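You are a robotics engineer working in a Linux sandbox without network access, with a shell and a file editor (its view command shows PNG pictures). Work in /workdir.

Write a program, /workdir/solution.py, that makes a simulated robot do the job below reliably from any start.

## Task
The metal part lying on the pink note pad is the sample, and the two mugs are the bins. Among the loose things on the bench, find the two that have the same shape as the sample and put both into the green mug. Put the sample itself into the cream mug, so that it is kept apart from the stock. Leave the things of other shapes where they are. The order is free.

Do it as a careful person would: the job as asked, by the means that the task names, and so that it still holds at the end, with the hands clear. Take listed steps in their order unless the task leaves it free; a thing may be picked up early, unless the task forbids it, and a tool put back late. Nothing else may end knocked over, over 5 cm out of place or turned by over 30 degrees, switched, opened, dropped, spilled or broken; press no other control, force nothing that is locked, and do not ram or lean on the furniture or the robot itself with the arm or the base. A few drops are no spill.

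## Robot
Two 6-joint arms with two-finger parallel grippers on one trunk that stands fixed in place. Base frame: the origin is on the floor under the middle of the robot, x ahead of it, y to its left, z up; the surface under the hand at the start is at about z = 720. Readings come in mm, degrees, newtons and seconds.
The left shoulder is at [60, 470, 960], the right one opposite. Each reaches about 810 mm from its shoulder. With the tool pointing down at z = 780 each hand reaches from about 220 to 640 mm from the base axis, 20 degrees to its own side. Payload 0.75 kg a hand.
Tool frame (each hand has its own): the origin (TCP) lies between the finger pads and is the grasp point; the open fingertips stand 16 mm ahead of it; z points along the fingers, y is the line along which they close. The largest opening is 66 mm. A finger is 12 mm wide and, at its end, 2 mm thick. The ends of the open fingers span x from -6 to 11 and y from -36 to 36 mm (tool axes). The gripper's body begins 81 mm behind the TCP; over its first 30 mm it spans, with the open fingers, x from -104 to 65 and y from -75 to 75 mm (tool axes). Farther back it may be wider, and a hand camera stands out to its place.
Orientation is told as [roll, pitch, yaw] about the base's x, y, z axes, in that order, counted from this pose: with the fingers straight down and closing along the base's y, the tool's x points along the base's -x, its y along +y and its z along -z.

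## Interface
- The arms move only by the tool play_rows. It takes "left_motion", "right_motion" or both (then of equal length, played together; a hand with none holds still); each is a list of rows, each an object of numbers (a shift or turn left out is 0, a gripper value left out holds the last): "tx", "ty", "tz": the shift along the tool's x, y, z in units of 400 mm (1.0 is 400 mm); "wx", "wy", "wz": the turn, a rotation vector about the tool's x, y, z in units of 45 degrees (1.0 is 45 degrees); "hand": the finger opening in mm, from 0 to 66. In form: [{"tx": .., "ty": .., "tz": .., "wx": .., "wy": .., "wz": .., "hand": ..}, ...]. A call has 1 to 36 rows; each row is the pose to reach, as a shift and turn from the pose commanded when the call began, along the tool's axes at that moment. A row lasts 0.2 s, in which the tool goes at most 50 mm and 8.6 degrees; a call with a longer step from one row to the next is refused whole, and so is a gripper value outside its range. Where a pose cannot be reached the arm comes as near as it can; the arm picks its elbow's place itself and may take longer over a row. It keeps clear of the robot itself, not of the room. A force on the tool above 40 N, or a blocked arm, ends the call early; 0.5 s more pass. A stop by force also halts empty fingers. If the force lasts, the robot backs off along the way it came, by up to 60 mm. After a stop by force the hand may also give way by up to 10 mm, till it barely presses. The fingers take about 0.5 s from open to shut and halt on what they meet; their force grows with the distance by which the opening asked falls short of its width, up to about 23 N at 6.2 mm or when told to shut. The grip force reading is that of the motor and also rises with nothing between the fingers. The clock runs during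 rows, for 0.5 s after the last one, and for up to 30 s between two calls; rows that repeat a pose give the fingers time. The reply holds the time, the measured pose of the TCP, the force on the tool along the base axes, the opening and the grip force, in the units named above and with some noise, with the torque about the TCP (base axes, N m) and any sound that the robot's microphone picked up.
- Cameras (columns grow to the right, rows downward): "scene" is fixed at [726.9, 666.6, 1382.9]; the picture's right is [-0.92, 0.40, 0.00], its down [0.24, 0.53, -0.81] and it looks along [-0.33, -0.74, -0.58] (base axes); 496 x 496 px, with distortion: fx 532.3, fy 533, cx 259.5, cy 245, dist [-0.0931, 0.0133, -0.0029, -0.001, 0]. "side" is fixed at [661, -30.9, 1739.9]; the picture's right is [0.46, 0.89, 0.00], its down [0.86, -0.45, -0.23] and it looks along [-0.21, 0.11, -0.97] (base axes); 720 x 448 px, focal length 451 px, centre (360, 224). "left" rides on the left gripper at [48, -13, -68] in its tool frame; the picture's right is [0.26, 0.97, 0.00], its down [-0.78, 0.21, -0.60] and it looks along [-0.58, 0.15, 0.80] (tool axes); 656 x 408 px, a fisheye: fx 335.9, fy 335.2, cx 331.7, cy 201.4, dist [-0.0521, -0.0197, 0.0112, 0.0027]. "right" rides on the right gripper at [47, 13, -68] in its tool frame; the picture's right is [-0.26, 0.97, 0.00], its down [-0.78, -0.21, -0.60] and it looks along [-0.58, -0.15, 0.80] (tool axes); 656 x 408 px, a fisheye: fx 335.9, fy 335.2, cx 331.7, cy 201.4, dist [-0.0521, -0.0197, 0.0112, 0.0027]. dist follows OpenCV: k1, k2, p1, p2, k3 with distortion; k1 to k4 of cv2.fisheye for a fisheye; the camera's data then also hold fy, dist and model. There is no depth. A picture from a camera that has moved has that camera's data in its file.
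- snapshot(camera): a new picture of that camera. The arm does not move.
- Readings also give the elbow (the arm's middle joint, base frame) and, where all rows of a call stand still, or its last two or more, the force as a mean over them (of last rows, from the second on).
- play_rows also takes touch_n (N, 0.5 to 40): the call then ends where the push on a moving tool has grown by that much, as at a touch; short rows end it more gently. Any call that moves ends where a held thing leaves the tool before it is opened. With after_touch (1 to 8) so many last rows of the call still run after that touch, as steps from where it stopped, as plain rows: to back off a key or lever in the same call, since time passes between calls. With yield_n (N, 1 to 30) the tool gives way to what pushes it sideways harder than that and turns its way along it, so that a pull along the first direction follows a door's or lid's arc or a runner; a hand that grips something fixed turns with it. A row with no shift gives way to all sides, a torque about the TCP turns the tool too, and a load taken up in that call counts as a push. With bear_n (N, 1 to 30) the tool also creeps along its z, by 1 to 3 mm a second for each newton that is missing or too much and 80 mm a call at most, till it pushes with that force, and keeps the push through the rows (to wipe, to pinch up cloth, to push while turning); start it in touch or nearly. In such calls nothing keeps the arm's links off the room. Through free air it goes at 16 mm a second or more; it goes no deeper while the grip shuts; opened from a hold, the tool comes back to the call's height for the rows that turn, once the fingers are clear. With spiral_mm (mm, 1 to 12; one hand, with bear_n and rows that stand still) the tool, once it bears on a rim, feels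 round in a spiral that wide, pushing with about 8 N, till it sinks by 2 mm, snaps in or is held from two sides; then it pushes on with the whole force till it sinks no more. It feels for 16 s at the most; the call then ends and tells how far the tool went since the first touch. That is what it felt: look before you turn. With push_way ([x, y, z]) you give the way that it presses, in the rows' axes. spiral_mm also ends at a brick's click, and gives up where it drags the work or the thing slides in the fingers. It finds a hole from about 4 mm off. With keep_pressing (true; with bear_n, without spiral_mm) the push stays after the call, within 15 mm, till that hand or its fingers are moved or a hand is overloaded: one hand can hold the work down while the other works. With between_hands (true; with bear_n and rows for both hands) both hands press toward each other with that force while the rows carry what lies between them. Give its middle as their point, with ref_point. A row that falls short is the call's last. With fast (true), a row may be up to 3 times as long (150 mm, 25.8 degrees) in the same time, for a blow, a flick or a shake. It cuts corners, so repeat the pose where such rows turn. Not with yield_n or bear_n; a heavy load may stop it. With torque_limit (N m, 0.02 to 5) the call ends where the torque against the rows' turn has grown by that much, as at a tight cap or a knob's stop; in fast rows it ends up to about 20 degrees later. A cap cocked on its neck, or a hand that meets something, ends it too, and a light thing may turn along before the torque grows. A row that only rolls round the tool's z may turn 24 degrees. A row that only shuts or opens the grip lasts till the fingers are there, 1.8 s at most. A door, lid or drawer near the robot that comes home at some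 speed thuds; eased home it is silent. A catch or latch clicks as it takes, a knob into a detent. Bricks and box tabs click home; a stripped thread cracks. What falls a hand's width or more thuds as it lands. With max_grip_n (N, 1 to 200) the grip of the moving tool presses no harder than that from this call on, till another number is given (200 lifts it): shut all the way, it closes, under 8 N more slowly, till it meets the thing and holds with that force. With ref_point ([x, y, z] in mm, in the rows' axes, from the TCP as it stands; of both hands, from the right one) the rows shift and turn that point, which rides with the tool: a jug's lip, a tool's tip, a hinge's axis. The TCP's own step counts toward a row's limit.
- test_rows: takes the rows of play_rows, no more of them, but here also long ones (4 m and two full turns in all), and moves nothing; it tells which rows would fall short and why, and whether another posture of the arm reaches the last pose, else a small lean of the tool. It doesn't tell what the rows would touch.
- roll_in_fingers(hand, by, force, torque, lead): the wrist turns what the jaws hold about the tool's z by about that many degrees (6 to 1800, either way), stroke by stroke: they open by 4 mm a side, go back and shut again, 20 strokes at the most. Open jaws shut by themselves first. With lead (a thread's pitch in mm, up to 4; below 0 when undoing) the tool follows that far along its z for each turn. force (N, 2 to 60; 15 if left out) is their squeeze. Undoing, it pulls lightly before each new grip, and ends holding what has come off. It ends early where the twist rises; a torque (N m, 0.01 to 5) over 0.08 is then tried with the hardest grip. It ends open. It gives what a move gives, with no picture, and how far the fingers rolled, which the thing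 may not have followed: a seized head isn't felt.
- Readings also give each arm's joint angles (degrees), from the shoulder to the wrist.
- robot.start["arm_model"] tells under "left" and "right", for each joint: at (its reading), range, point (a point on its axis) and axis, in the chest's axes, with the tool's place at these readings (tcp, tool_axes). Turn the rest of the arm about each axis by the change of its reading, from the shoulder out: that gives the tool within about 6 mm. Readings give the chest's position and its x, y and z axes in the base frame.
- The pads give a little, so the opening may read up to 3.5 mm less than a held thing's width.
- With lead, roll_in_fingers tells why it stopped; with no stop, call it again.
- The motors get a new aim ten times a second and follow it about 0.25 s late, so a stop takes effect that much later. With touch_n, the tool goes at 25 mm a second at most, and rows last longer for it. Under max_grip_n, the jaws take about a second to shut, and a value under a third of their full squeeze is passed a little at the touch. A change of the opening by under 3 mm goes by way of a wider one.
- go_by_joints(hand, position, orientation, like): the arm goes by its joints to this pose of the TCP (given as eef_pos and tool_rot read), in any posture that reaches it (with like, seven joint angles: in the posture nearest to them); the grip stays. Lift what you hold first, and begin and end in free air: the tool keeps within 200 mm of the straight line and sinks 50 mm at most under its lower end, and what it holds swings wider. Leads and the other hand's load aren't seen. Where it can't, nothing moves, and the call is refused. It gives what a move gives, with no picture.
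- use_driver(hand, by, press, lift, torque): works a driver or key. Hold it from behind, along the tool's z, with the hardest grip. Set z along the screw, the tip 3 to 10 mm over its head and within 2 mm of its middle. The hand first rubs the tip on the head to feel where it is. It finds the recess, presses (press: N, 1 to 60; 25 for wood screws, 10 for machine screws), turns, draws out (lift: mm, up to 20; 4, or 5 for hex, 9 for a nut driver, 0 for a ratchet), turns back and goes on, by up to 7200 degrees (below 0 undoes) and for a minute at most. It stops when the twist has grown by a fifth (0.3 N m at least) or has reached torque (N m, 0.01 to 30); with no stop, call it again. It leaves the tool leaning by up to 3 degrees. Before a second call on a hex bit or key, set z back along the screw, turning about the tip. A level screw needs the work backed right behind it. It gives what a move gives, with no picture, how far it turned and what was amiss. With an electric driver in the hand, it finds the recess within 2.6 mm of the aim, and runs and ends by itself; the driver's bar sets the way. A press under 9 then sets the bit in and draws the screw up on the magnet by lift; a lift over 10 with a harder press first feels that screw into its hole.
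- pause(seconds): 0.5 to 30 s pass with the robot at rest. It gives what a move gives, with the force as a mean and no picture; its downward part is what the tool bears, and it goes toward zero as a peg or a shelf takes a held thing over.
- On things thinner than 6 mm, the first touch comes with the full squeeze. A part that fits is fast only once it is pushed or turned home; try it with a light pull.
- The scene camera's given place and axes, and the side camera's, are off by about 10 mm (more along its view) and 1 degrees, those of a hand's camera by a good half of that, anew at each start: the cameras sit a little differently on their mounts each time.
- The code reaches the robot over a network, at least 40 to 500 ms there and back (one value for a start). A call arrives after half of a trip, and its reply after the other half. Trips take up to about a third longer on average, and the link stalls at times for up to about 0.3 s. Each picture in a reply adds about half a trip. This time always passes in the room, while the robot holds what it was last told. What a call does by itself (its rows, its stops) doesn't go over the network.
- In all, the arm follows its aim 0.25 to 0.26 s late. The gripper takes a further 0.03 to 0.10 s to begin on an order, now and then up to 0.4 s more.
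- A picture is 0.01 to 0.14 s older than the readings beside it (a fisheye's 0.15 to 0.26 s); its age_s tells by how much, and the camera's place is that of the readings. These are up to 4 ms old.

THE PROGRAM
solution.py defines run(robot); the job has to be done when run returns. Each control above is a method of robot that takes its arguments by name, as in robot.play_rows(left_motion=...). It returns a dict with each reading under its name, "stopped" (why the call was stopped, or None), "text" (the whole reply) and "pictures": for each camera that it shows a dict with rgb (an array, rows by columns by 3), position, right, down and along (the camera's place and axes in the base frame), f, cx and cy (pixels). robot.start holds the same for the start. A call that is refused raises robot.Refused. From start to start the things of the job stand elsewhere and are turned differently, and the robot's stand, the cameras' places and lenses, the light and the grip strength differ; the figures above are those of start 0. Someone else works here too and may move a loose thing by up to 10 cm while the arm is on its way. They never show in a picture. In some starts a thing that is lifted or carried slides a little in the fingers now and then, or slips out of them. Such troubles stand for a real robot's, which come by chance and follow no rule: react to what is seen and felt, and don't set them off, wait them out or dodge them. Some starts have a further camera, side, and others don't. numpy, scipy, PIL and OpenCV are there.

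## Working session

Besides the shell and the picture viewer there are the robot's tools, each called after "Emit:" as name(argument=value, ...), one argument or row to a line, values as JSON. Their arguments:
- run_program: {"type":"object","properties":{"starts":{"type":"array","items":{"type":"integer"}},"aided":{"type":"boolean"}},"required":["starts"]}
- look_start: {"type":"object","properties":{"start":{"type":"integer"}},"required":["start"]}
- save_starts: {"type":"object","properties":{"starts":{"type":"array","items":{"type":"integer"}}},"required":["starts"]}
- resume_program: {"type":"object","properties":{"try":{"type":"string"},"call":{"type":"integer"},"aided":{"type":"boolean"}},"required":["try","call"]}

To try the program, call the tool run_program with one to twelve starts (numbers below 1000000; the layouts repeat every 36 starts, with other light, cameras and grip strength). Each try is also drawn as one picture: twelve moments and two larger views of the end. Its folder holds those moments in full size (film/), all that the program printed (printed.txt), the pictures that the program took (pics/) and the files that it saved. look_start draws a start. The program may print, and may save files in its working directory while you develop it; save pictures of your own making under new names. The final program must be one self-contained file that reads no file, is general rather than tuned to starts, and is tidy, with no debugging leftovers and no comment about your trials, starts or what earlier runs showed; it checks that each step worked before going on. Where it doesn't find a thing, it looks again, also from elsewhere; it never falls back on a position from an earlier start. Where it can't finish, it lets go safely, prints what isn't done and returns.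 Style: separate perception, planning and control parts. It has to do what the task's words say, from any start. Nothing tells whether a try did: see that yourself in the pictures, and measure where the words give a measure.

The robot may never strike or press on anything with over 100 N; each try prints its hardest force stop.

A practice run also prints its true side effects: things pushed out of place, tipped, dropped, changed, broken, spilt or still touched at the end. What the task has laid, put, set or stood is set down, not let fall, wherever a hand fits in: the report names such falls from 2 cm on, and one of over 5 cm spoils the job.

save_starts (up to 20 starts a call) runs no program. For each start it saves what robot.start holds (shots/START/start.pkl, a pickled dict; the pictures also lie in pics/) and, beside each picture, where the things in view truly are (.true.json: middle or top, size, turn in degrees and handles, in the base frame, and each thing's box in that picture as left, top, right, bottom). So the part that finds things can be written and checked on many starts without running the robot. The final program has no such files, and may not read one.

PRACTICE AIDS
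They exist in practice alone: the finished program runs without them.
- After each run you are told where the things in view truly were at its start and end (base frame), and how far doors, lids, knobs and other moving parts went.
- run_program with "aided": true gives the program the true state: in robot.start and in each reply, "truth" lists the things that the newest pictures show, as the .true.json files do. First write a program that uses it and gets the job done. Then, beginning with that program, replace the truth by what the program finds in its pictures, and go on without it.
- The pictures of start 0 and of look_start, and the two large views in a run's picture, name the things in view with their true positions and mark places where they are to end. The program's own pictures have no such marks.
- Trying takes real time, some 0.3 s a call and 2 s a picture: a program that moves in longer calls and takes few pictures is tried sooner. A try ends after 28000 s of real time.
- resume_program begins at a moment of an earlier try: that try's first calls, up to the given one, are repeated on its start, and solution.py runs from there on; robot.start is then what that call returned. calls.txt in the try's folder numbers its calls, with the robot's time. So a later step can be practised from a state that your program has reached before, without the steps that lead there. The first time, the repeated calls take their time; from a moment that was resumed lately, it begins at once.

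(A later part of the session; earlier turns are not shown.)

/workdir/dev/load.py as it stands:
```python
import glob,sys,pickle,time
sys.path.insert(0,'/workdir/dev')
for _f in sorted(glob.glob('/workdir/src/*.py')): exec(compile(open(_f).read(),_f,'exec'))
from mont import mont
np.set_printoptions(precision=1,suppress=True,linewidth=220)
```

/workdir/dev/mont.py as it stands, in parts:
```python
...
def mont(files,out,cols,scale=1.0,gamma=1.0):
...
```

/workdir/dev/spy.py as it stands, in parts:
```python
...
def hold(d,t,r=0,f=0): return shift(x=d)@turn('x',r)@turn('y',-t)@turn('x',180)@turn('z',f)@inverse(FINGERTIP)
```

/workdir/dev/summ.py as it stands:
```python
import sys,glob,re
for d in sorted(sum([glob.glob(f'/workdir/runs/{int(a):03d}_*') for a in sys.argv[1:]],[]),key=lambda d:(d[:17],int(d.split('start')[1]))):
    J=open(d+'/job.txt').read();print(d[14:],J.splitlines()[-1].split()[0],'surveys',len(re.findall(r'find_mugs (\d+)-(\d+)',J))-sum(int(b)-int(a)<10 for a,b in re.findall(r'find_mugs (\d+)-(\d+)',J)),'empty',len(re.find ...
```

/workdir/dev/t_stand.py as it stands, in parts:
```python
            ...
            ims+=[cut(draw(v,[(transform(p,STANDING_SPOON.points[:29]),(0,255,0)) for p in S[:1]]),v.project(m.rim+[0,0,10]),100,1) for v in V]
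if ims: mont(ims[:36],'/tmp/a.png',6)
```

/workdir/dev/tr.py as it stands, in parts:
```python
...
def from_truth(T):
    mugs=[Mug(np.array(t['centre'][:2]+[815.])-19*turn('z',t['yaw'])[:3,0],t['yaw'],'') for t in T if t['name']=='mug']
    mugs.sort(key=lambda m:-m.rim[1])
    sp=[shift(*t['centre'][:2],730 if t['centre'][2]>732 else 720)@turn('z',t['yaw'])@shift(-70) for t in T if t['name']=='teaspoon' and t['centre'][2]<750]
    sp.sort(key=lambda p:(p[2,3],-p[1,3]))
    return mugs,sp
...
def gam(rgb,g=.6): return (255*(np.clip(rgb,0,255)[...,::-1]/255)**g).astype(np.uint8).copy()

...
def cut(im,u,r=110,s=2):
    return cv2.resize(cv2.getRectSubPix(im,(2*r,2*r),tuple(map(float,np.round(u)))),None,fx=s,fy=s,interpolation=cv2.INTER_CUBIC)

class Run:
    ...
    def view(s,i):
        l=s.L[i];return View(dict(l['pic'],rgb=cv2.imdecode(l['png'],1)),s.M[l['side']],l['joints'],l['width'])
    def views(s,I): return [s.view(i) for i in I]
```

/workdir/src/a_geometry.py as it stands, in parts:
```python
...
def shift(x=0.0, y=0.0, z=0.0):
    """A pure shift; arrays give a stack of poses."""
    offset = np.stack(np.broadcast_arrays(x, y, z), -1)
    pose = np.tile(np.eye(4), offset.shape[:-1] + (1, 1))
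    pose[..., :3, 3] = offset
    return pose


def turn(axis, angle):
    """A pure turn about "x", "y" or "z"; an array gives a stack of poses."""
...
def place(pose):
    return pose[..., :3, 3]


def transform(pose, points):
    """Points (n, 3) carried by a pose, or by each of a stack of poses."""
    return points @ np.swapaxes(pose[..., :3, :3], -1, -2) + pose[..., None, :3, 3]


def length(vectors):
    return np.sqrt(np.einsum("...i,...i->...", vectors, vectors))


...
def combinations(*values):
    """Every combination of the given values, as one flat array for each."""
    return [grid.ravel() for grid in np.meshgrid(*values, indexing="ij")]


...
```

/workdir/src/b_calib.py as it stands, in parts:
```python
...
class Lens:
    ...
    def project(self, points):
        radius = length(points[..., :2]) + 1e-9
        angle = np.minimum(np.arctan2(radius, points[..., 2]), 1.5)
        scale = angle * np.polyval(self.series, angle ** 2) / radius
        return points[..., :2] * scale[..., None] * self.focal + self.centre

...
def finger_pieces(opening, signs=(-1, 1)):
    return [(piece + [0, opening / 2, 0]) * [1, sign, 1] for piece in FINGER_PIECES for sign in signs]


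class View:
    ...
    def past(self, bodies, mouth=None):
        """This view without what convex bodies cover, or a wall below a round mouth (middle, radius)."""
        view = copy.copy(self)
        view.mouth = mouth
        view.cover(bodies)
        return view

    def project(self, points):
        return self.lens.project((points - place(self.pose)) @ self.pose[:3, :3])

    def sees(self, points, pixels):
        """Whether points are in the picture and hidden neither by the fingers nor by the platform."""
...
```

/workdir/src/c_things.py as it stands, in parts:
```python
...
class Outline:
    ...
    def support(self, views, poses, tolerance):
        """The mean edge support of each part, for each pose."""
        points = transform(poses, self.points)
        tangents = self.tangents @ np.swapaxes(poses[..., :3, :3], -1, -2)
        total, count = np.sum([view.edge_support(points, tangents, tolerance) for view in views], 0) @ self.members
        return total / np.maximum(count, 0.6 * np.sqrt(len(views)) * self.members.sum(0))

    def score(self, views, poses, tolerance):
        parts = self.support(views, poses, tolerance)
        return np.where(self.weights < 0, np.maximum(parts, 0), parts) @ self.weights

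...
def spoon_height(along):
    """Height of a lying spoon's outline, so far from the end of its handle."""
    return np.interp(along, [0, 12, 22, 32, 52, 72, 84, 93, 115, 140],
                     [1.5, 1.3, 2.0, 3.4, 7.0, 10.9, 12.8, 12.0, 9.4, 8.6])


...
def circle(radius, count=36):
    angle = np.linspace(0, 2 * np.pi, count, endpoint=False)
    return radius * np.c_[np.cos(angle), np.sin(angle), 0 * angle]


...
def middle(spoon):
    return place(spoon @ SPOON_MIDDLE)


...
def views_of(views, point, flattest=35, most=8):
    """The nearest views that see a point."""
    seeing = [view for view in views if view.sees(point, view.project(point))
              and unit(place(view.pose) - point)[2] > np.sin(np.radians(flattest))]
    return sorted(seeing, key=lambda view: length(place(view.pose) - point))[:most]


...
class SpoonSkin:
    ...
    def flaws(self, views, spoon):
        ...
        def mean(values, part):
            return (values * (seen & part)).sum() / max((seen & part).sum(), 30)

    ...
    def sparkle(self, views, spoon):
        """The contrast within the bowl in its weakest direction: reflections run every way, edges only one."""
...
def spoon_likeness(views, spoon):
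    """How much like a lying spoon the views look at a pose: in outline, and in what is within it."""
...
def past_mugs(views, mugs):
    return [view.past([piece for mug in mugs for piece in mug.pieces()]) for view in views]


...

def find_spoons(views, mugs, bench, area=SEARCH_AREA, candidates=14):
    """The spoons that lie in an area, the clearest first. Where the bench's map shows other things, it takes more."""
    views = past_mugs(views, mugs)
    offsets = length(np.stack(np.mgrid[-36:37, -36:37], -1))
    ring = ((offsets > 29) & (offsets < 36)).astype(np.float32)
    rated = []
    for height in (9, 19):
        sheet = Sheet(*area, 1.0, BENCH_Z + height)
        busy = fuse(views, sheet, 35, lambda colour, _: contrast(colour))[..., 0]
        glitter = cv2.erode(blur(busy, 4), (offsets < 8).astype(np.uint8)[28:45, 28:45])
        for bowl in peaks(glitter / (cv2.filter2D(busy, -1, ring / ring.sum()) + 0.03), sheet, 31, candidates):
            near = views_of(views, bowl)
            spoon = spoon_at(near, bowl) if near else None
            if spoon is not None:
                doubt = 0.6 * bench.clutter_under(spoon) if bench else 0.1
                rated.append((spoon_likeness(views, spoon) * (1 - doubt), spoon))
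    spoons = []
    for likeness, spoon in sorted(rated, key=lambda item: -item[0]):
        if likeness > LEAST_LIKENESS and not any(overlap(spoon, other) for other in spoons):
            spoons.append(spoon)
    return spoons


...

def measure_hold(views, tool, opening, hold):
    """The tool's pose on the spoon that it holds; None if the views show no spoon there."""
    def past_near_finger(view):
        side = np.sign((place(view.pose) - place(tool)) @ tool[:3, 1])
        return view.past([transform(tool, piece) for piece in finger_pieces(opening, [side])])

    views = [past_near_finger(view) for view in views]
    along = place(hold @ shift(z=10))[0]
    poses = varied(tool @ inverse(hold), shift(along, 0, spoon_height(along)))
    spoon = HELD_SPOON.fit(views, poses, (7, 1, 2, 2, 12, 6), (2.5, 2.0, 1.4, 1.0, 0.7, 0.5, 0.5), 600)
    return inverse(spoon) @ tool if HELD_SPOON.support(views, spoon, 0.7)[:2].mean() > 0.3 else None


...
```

```bash
cd /workdir/dev; cat > t_hold.py <<'E'
from tr import *
ims=[]
for arg in sys.argv[1:]:
    r,*first=arg.split(':');R=Run(r)
    for name,I,a,res in R.calls:
        if name!='measure_hold' or str(I[0]) not in first: continue
        T,w,h=a;V=R.views(I)
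        tr=min([t for t in R.L[I[-1]]['truth'] if t['name']=='teaspoon'],key=lambda t:length(t['centre']-place(T)))
        print(r,I,'truth',np.round(tr['centre']-place(T)),tr['yaw'],tr.get('size'),'prior',middle(T@inverse(h))-place(T),'fit',None if res is None else middle(T@inverse(res))-place(T))
        for v in V:
            c=v.project(middle(T@inverse(h)));rad=200 if v is V[0] else 100
            im=cv2.resize(cut(gam(v.rgb),c,rad,1),(400,400),interpolation=cv2.INTER_CUBIC)
            for p,col in((h,(0,0,255)),(res,(0,255,0))):
                if p is None: continue
                for u in (v.project(transform(T@inverse(p),HELD_SPOON.points[:61]))-np.round(c))*200/rad+199.5: cv2.circle(im,tuple((u*16).astype(int).tolist()),14,col,-1,cv2.LINE_AA,4)
            ims.append(im)
mont(ims,'/tmp/a.png',4)
E
python t_hold.py 15_20:27:29:31:56
```

```text
15_20 [27, 28] truth [ 17.  63. -15.] 73.0 [140.0, 29.0, 14.0] prior [ -0.3   4.8 -29.9] fit [  4.1  14.3 -21.7]
15_20 [29, 30] truth [ 22.  58. -23.] 67.0 [140.0, 29.0, 14.0] prior [  3.4  10.7 -23.8] fit [10.9 21.4 -1.2]
15_20 [31, 32] truth [ 15.  35. -50.] 60.0 [140.0, 29.0, 14.0] prior [ 12.1  15.  -14.4] fit [ 7.8 15.5  8. ]
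15_20 [56, 57] truth [ 16.   7. -28.] -4.0 [140.0, 29.0, 14.0] prior [  4.5   0.6 -29.1] fit None
```

View /tmp/a.png

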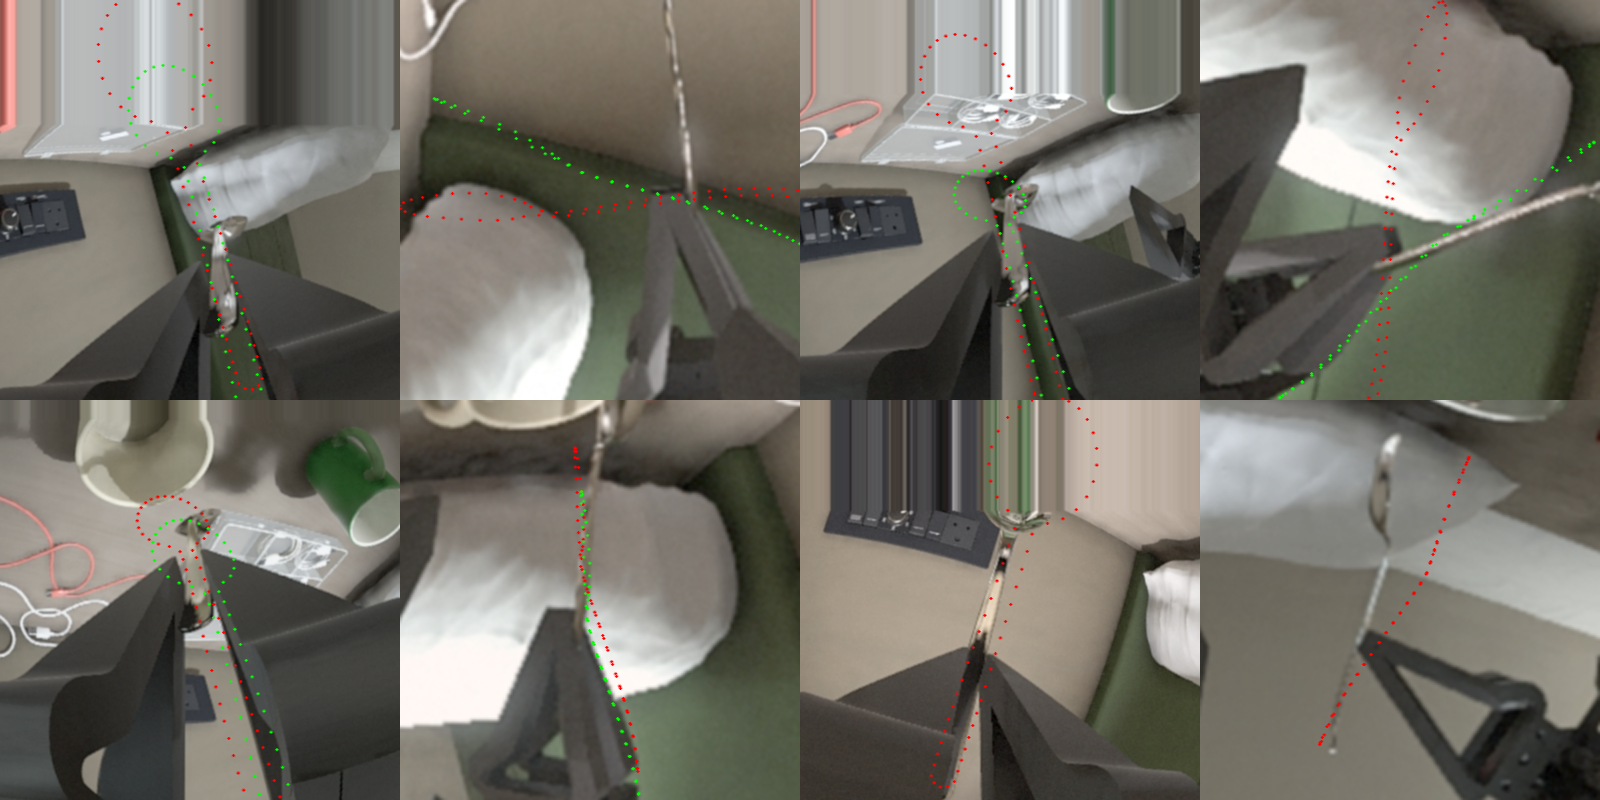

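```bash
cd /workdir/dev; cat > t_hold2.py <<'E'
from tr import *
def cands(views,tool,opening,hold):
    def past_near_finger(view):
        side = np.sign((place(view.pose) - place(tool)) @ tool[:3, 1])
        return view.past([transform(tool, piece) for piece in finger_pieces(opening, [side])])
    views=[past_near_finger(v) for v in views]
    pads=tool@shift(3,0,11)@turn('x' if hold[1,1]<0 else 'y',180)
    def pose_of(pitch,along,up,across,yaw,roll):
        return pads@turn('y',pitch)@shift(0,across,up)@turn('z',yaw)@turn('x',roll)@shift(-along,0,-spoon_height(along))
    grid=np.array(combinations(np.arange(0,360,3),np.arange(4,92,6),np.arange(-9,10,3),[0],[0],[0]))
    sc=HELD_SPOON.score(views,pose_of(*grid),2.0).reshape(120,-1);best=sc.max(1);out=[]
    idx=np.flatnonzero(best==ndimage.maximum_filter1d(best,5,mode='wrap'));idx=idx[np.argsort(-best[idx])][:5]
    for i in idx:
        rough=grid.reshape(6,120,-1)[:,i,sc[i].argmax()]
        p=HELD_SPOON.fit(views,lambda *c:pose_of(*(np.transpose(c)+rough).T),(3,6,2,1,2,7),(2,1.4,1,.7,.5,.5),300)
        out.append((HELD_SPOON.score(views,p,.7),best[i],p,[HELD_SPOON.support([v],p,.7) for v in views]))
    return sorted(out,key=lambda x:-x[0])
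import os
for d in sorted(glob.glob('/workdir/runs/01[45]_*')):
    r=os.path.basename(d);R=Run(r)
    for name,I,a,res in R.calls:
        if name!='measure_hold': continue
        T,w,h=a;V=R.views(I)
        tr=min([t for t in R.L[I[-1]]['truth'] if t['name']=='teaspoon'],key=lambda t:length(t['centre']-place(T)))
        t0=time.time();C=cands(V,T,w,h);e=lambda p:length(middle(p)-tr['centre'])
        print(r[1:3],r[9:],I[0],'pri %d old %s'%(e(T@inverse(h)),'-' if res is None else '%d'%e(T@inverse(res))),*['%d:%d/%d'%(e(p),100*s,100*c) for s,c,p,per in C[:3]],'|',*[' '.join('%d'%(100*x) for x in q[:3])+',' for q in C[0][3]])
print(time.time()-t0)
E
python t_hold2.py
```

```text
14 18 21 pri 2 old 3 3:51/28 14:50/24 36:32/16 | 6 48 0, 57 78 38,
14 18 38 pri 4 old 4 4:59/30 12:47/26 14:45/19 | 62 52 0, 64 72 56,
14 18 50 pri 2 old 2 2:48/26 24:45/22 11:44/21 | 50 43 0, 44 70 60,
14 19 27 pri 1 old 3 3:52/24 37:46/19 54:25/10 | 4 40 12, 75 40 31,
14 19 45 pri 2 old 3 3:59/27 31:47/19 8:40/19 | 33 46 11, 71 76 50,
14 19 63 pri 3 old 2 2:61/38 39:49/26 32:32/15 | 76 47 22, 83 61 46,
14 24 24 pri 17 old 9 9:65/31 85:56/33 14:40/23 | 54 36 18, 79 75 69,
14 24 33 pri 6 old 10 7:48/26 14:48/15 23:34/16 | 54 45 12, 70 16 41,
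14 24 42 pri 8 old 5 45:68/33 49:62/36 81:61/39 | 37 56 0, 73 86 60,
14 27 21 pri 9 old 8 99:60/40 35:53/32 5:46/26 | 0 0 0, 74 61 87,
14 27 33 pri 9 old 12 9:51/29 37:36/21 38:30/16 | 62 39 9, 75 76 35,
14 27 50 pri 7 old 7 8:53/22 27:42/17 30:34/13 | 49 38 13, 45 83 45,
14 3 21 pri 8 old 10 10:56/31 22:45/22 36:31/15 | 33 39 0, 58 70 58,
14 3 33 pri 7 old 13 13:48/24 27:43/20 32:23/13 | 39 32 0, 81 54 37,
14 3 45 pri 3 old 8 11:41/26 37:34/21 6:32/22 | 45 51 0, 36 26 46,
14 5 21 pri 10 old 3 3:55/25 59:44/26 7:37/17 | 10 45 5, 78 41 28,
14 5 33 pri 6 old 5 4:48/24 58:43/19 11:42/19 | 15 40 0, 50 27 54,
14 5 73 pri 3 old 6 8:31/24 31:29/16 31:26/17 | 40 28 0, 22 51 46,
14 7 21 pri 5 old 10 10:44/34 48:39/24 10:36/24 | 23 32 0, 39 44 37,
14 7 35 pri 3 old 4 4:61/33 13:55/27 21:41/21 | 20 47 17, 72 61 50,
14 7 44 pri 3 old 4 31:49/21 4:37/27 17:32/19 | 18 28 0, 81 51 13,
14 8 21 pri 6 old 8 7:51/33 14:36/21 39:19/12 | 31 27 0, 63 56 48,
14 8 30 pri 5 old 8 8:67/28 3:45/19 39:40/14 | 55 51 0, 64 88 70,
14 8 42 pri 3 old 6 6:50/26 2:46/21 6:38/17 | 10 46 0, 48 70 49,
15 10 27 pri 2 old 6 35:53/29 1:48/33 31:47/28 | 14 52 3, 58 85 46,
15 10 36 pri 3 old 2 2:64/45 6:48/32 22:43/32 | 39 33 0, 85 84 60,
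15 10 45 pri 2 old 1 13:60/32 5:51/29 52:31/13 | 4 31 11, 78 61 80,
15 11 30 pri 3 old 5 10:43/20 4:41/24 64:38/20 | -1 31 -3, 63 39 8,
15 11 42 pri 5 old 3 3:57/25 30:33/16 2:32/20 | 14 45 5, 67 35 56,
15 11 51 pri 2 old 4 4:64/34 29:52/19 36:51/25 | 59 8 0, 68 92 40,
15 12 27 pri 10 old 8 9:57/25 9:49/26 53:49/20 | 11 39 0, 65 62 49,
15 12 36 pri 10 old 11 12:57/29 23:52/26 24:51/25 | 15 56 0, 76 44 32,
15 12 50 pri 9 old 8 8:42/28 14:38/28 37:32/23 | 4 36 4, 65 52 21,
15 13 27 pri 5 old 6 56:61/36 22:55/34 22:41/24 | 44 7 0, 27 80 81,
15 13 36 pri 11 old 8 9:71/36 15:46/22 30:45/23 | 55 7 0, 77 88 76,
15 13 95 pri 7 old 6 6:60/38 13:53/27 23:51/25 | 68 12 0, 62 56 64,
15 14 27 pri 12 old 9 28:52/29 25:51/31 14:50/33 | 25 46 6, 75 65 19,
15 14 49 pri 16 old 13 14:66/29 92:45/28 58:44/18 | 28 34 0, 88 84 43,
15 14 58 pri 12 old 14 14:61/28 38:48/22 51:46/25 | 19 51 0, 86 48 42,
15 17 33 pri 1 old 1 3:70/42 54:61/32 6:59/35 | 32 47 0, 83 70 80,
15 17 54 pri 2 old 4 3:62/28 12:54/22 36:40/20 | 31 62 0, 73 51 58,
15 17 63 pri 0 old 2 2:58/28 8:46/21 18:28/9 | 11 38 0, 75 61 52,
15 20 27 pri 62 old 50 5:45/21 64:40/25 61:39/28 | 60 51 17, 55 45 3,
15 20 29 pri 50 old 43 98:51/20 46:39/26 56:37/25 | 34 45 0, 51 32 72,
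15 20 31 pri 40 old 61 96:57/18 9:52/22 64:46/12 | 22 31 0, 74 74 72,
15 20 38 pri 10 old 7 6:55/33 40:45/25 59:30/16 | 60 26 31, 60 57 53,
15 20 47 pri 4 old 6 6:68/37 3:50/26 37:44/24 | 25 44 10, 74 74 72,
15 20 56 pri 12 old - 7:51/22 19:43/22 20:41/22 | 22 30 6, 59 68 41,
15 20 61 pri 11 old 11 6:43/20 37:40/18 23:34/19 | 15 52 6, 19 23 54,
15 21 27 pri 6 old 4 4:48/25 3:37/18 10:34/19 | 49 37 0, 49 66 40,
15 21 36 pri 3 old 4 4:54/36 20:36/23 41:32/20 | 22 33 0, 47 76 60,
15 21 48 pri 2 old 3 2:55/26 30:41/19 47:37/20 | 29 40 0, 91 -6 39,
0.5135612487792969
```

```bash
cd /workdir/dev; cat > t_hold3.py <<'E'
src=open('t_hold2.py').read().split('import os')[0];exec(src)
ims=[]
for arg in '14_24:42 14_27:21 14_7:44 15_10:27 15_13:27 15_14:27 15_20:29 15_20:31 14_5:73 14_3:45 15_11:30 15_12:50'.split():
    r,f=arg.split(':');R=Run(r)
    name,I,a,res=next(c for c in R.calls if c[0]=='measure_hold' and c[1][0]==int(f))
    T,w,h=a;V=R.views(I);p=cands(V,T,w,h)[0][2];v=V[1];c=v.project(place(T));rad=150
    im=cv2.resize(cut(gam(v.rgb),c,rad,1),(400,400),interpolation=cv2.INTER_CUBIC)
    for u in (v.project(transform(p,HELD_SPOON.points[:61:2]))-np.round(c))*200/rad+199.5: cv2.circle(im,tuple((u*16).astype(int).tolist()),14,(0,0,255),-1,cv2.LINE_AA,4)
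    ims.append(im)
mont(ims,'/tmp/a.png',4)
E
python t_hold3.py
```

```text
(no output)
```

View /tmp/a.png

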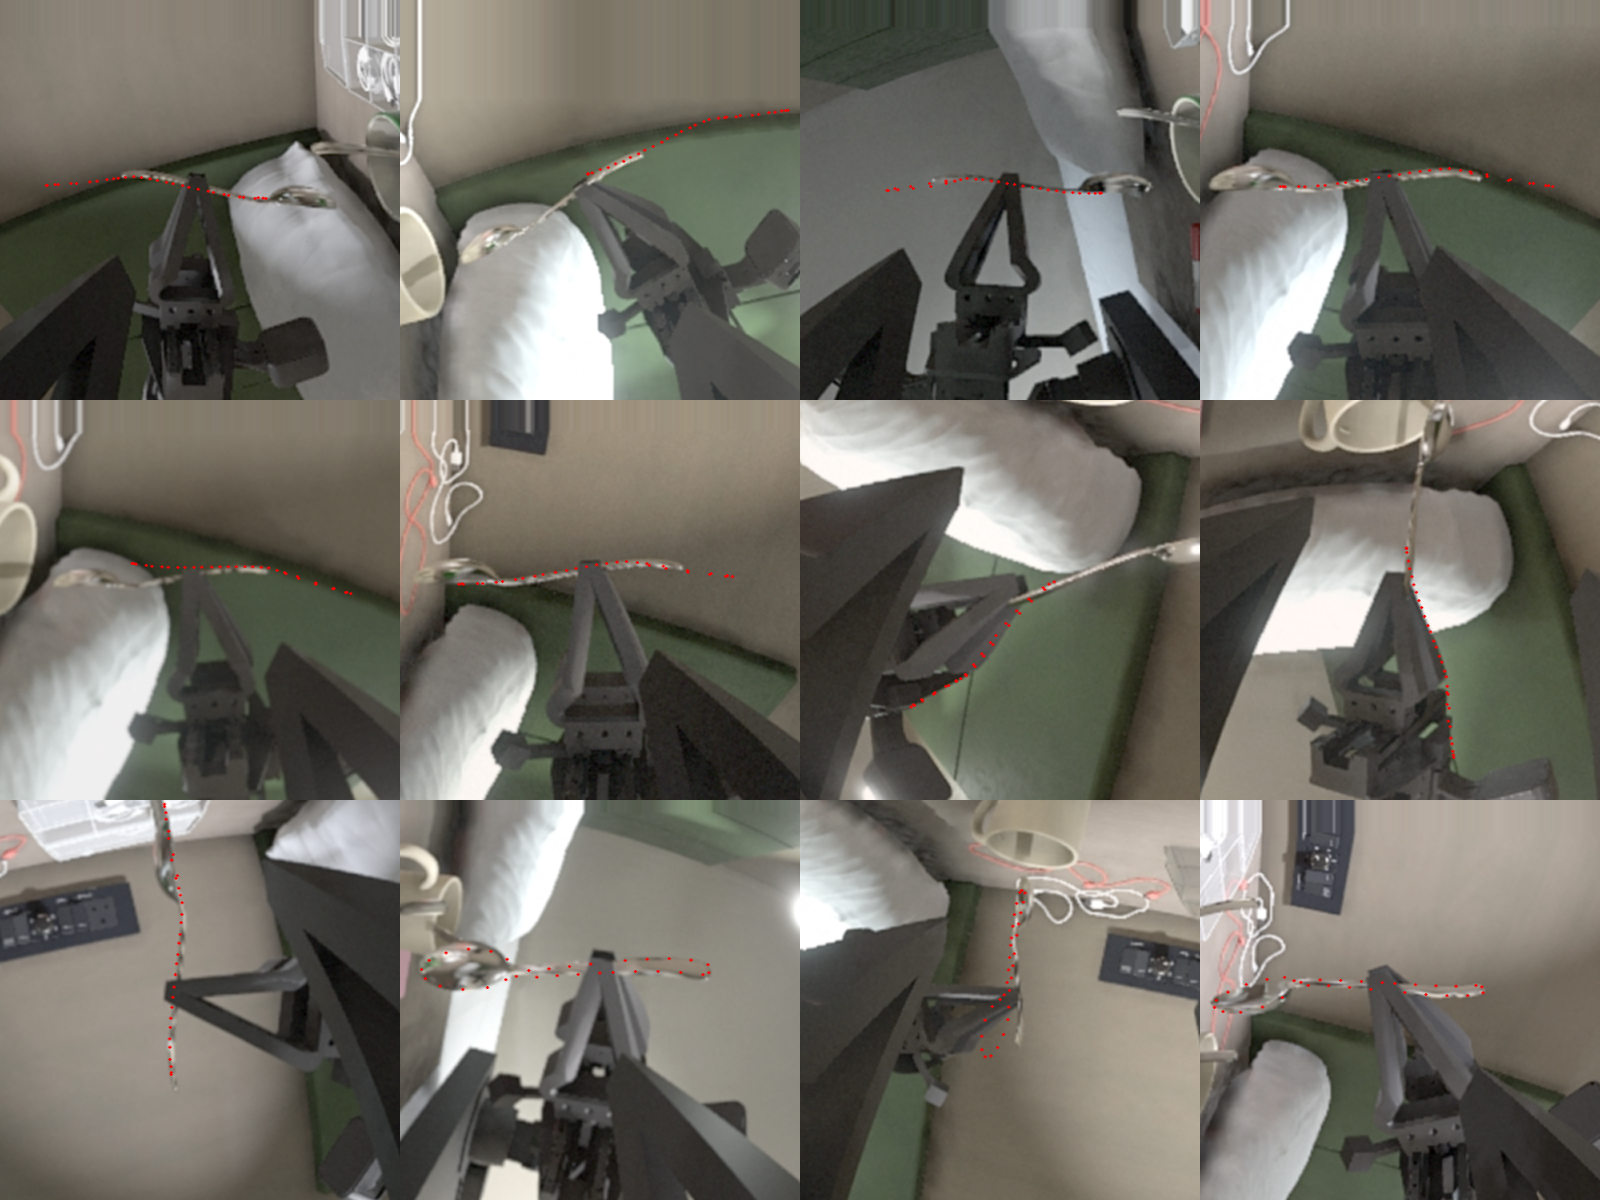

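```bash
cd /workdir/dev; cat > t_false.py <<'E'
from tr import *
import os
ims=[]
for d in sorted(sum([glob.glob(f'/workdir/runs/{int(a):03d}_*') for a in sys.argv[1:]],[])):
    r=os.path.basename(d);R=Run(r)
    for name,I,a,res in R.calls:
        if name!='find_spoons': continue
        T=[t for i in I for t in R.L[i]['truth'] if t['name']=='teaspoon' and t['centre'][2]<770]
        for p in res:
            if min([length(t['centre']-middle(p)) for t in T]+[999])>25:
                V=past_mugs(R.views(I),a[0]);W=views_of(V,place(p@SPOON_BOWL))
                print(r,I[0],middle(p),len(W),'%.2f'%spoon_likeness(V,p),(100*LYING_SPOON.support(W,p,.8)).round(),'flaws %.2f sparkle %.3f'%(SPOON_SKIN.flaws(W,p),SPOON_SKIN.sparkle(W,p)),[round(float(v.sees(P:=transform(p,LYING_SPOON.points[:52]),v.project(P)).mean()),2) for v in W])
                for v in V[:3]:
                    c=v.project(middle(p));rad=100
                    im=cv2.resize(cut(gam(v.rgb),c,rad,1),(260,260),interpolation=cv2.INTER_CUBIC)
                    for u in (v.project(transform(p,LYING_SPOON.points[:52]))-np.round(c))*130/rad+129.5: cv2.circle(im,tuple((u*16).astype(int).tolist()),12,(0,0,255) if v in W else (255,0,0),-1,cv2.LINE_AA,4)
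                    ims.append(im)
if ims: mont(ims[:24],'/tmp/a.png',6)
E
python t_false.py 15
```

```text
015_start10 24 [326.9 -26.7 736.3] 1 0.41 [35. 61. 68.  1. -1.] flaws 0.48 sparkle 0.067 [1.0]
015_start12 39 [ 348.8 -129.6  739.6] 1 0.20 [54. 59. 18. -1. 29.] flaws 0.43 sparkle 0.033 [1.0]
015_start13 39 [556.7 272.7 724. ] 1 0.26 [27. 55.  0.  0. -3.] flaws 0.44 sparkle 0.049 [0.58]
015_start13 64 [450.8 133.2 726.6] 1 0.22 [83. 34.  0.  0.  7.] flaws 0.17 sparkle 0.031 [0.81]
015_start13 98 [559.3 275.  728.6] 1 0.23 [30. 78.  0.  0. -4.] flaws 0.65 sparkle 0.045 [0.67]
015_start21 24 [ 387.3 -100.5  731.1] 1 0.42 [33. 54. -5. 17.  1.] flaws 0.40 sparkle 0.078 [0.83]
```

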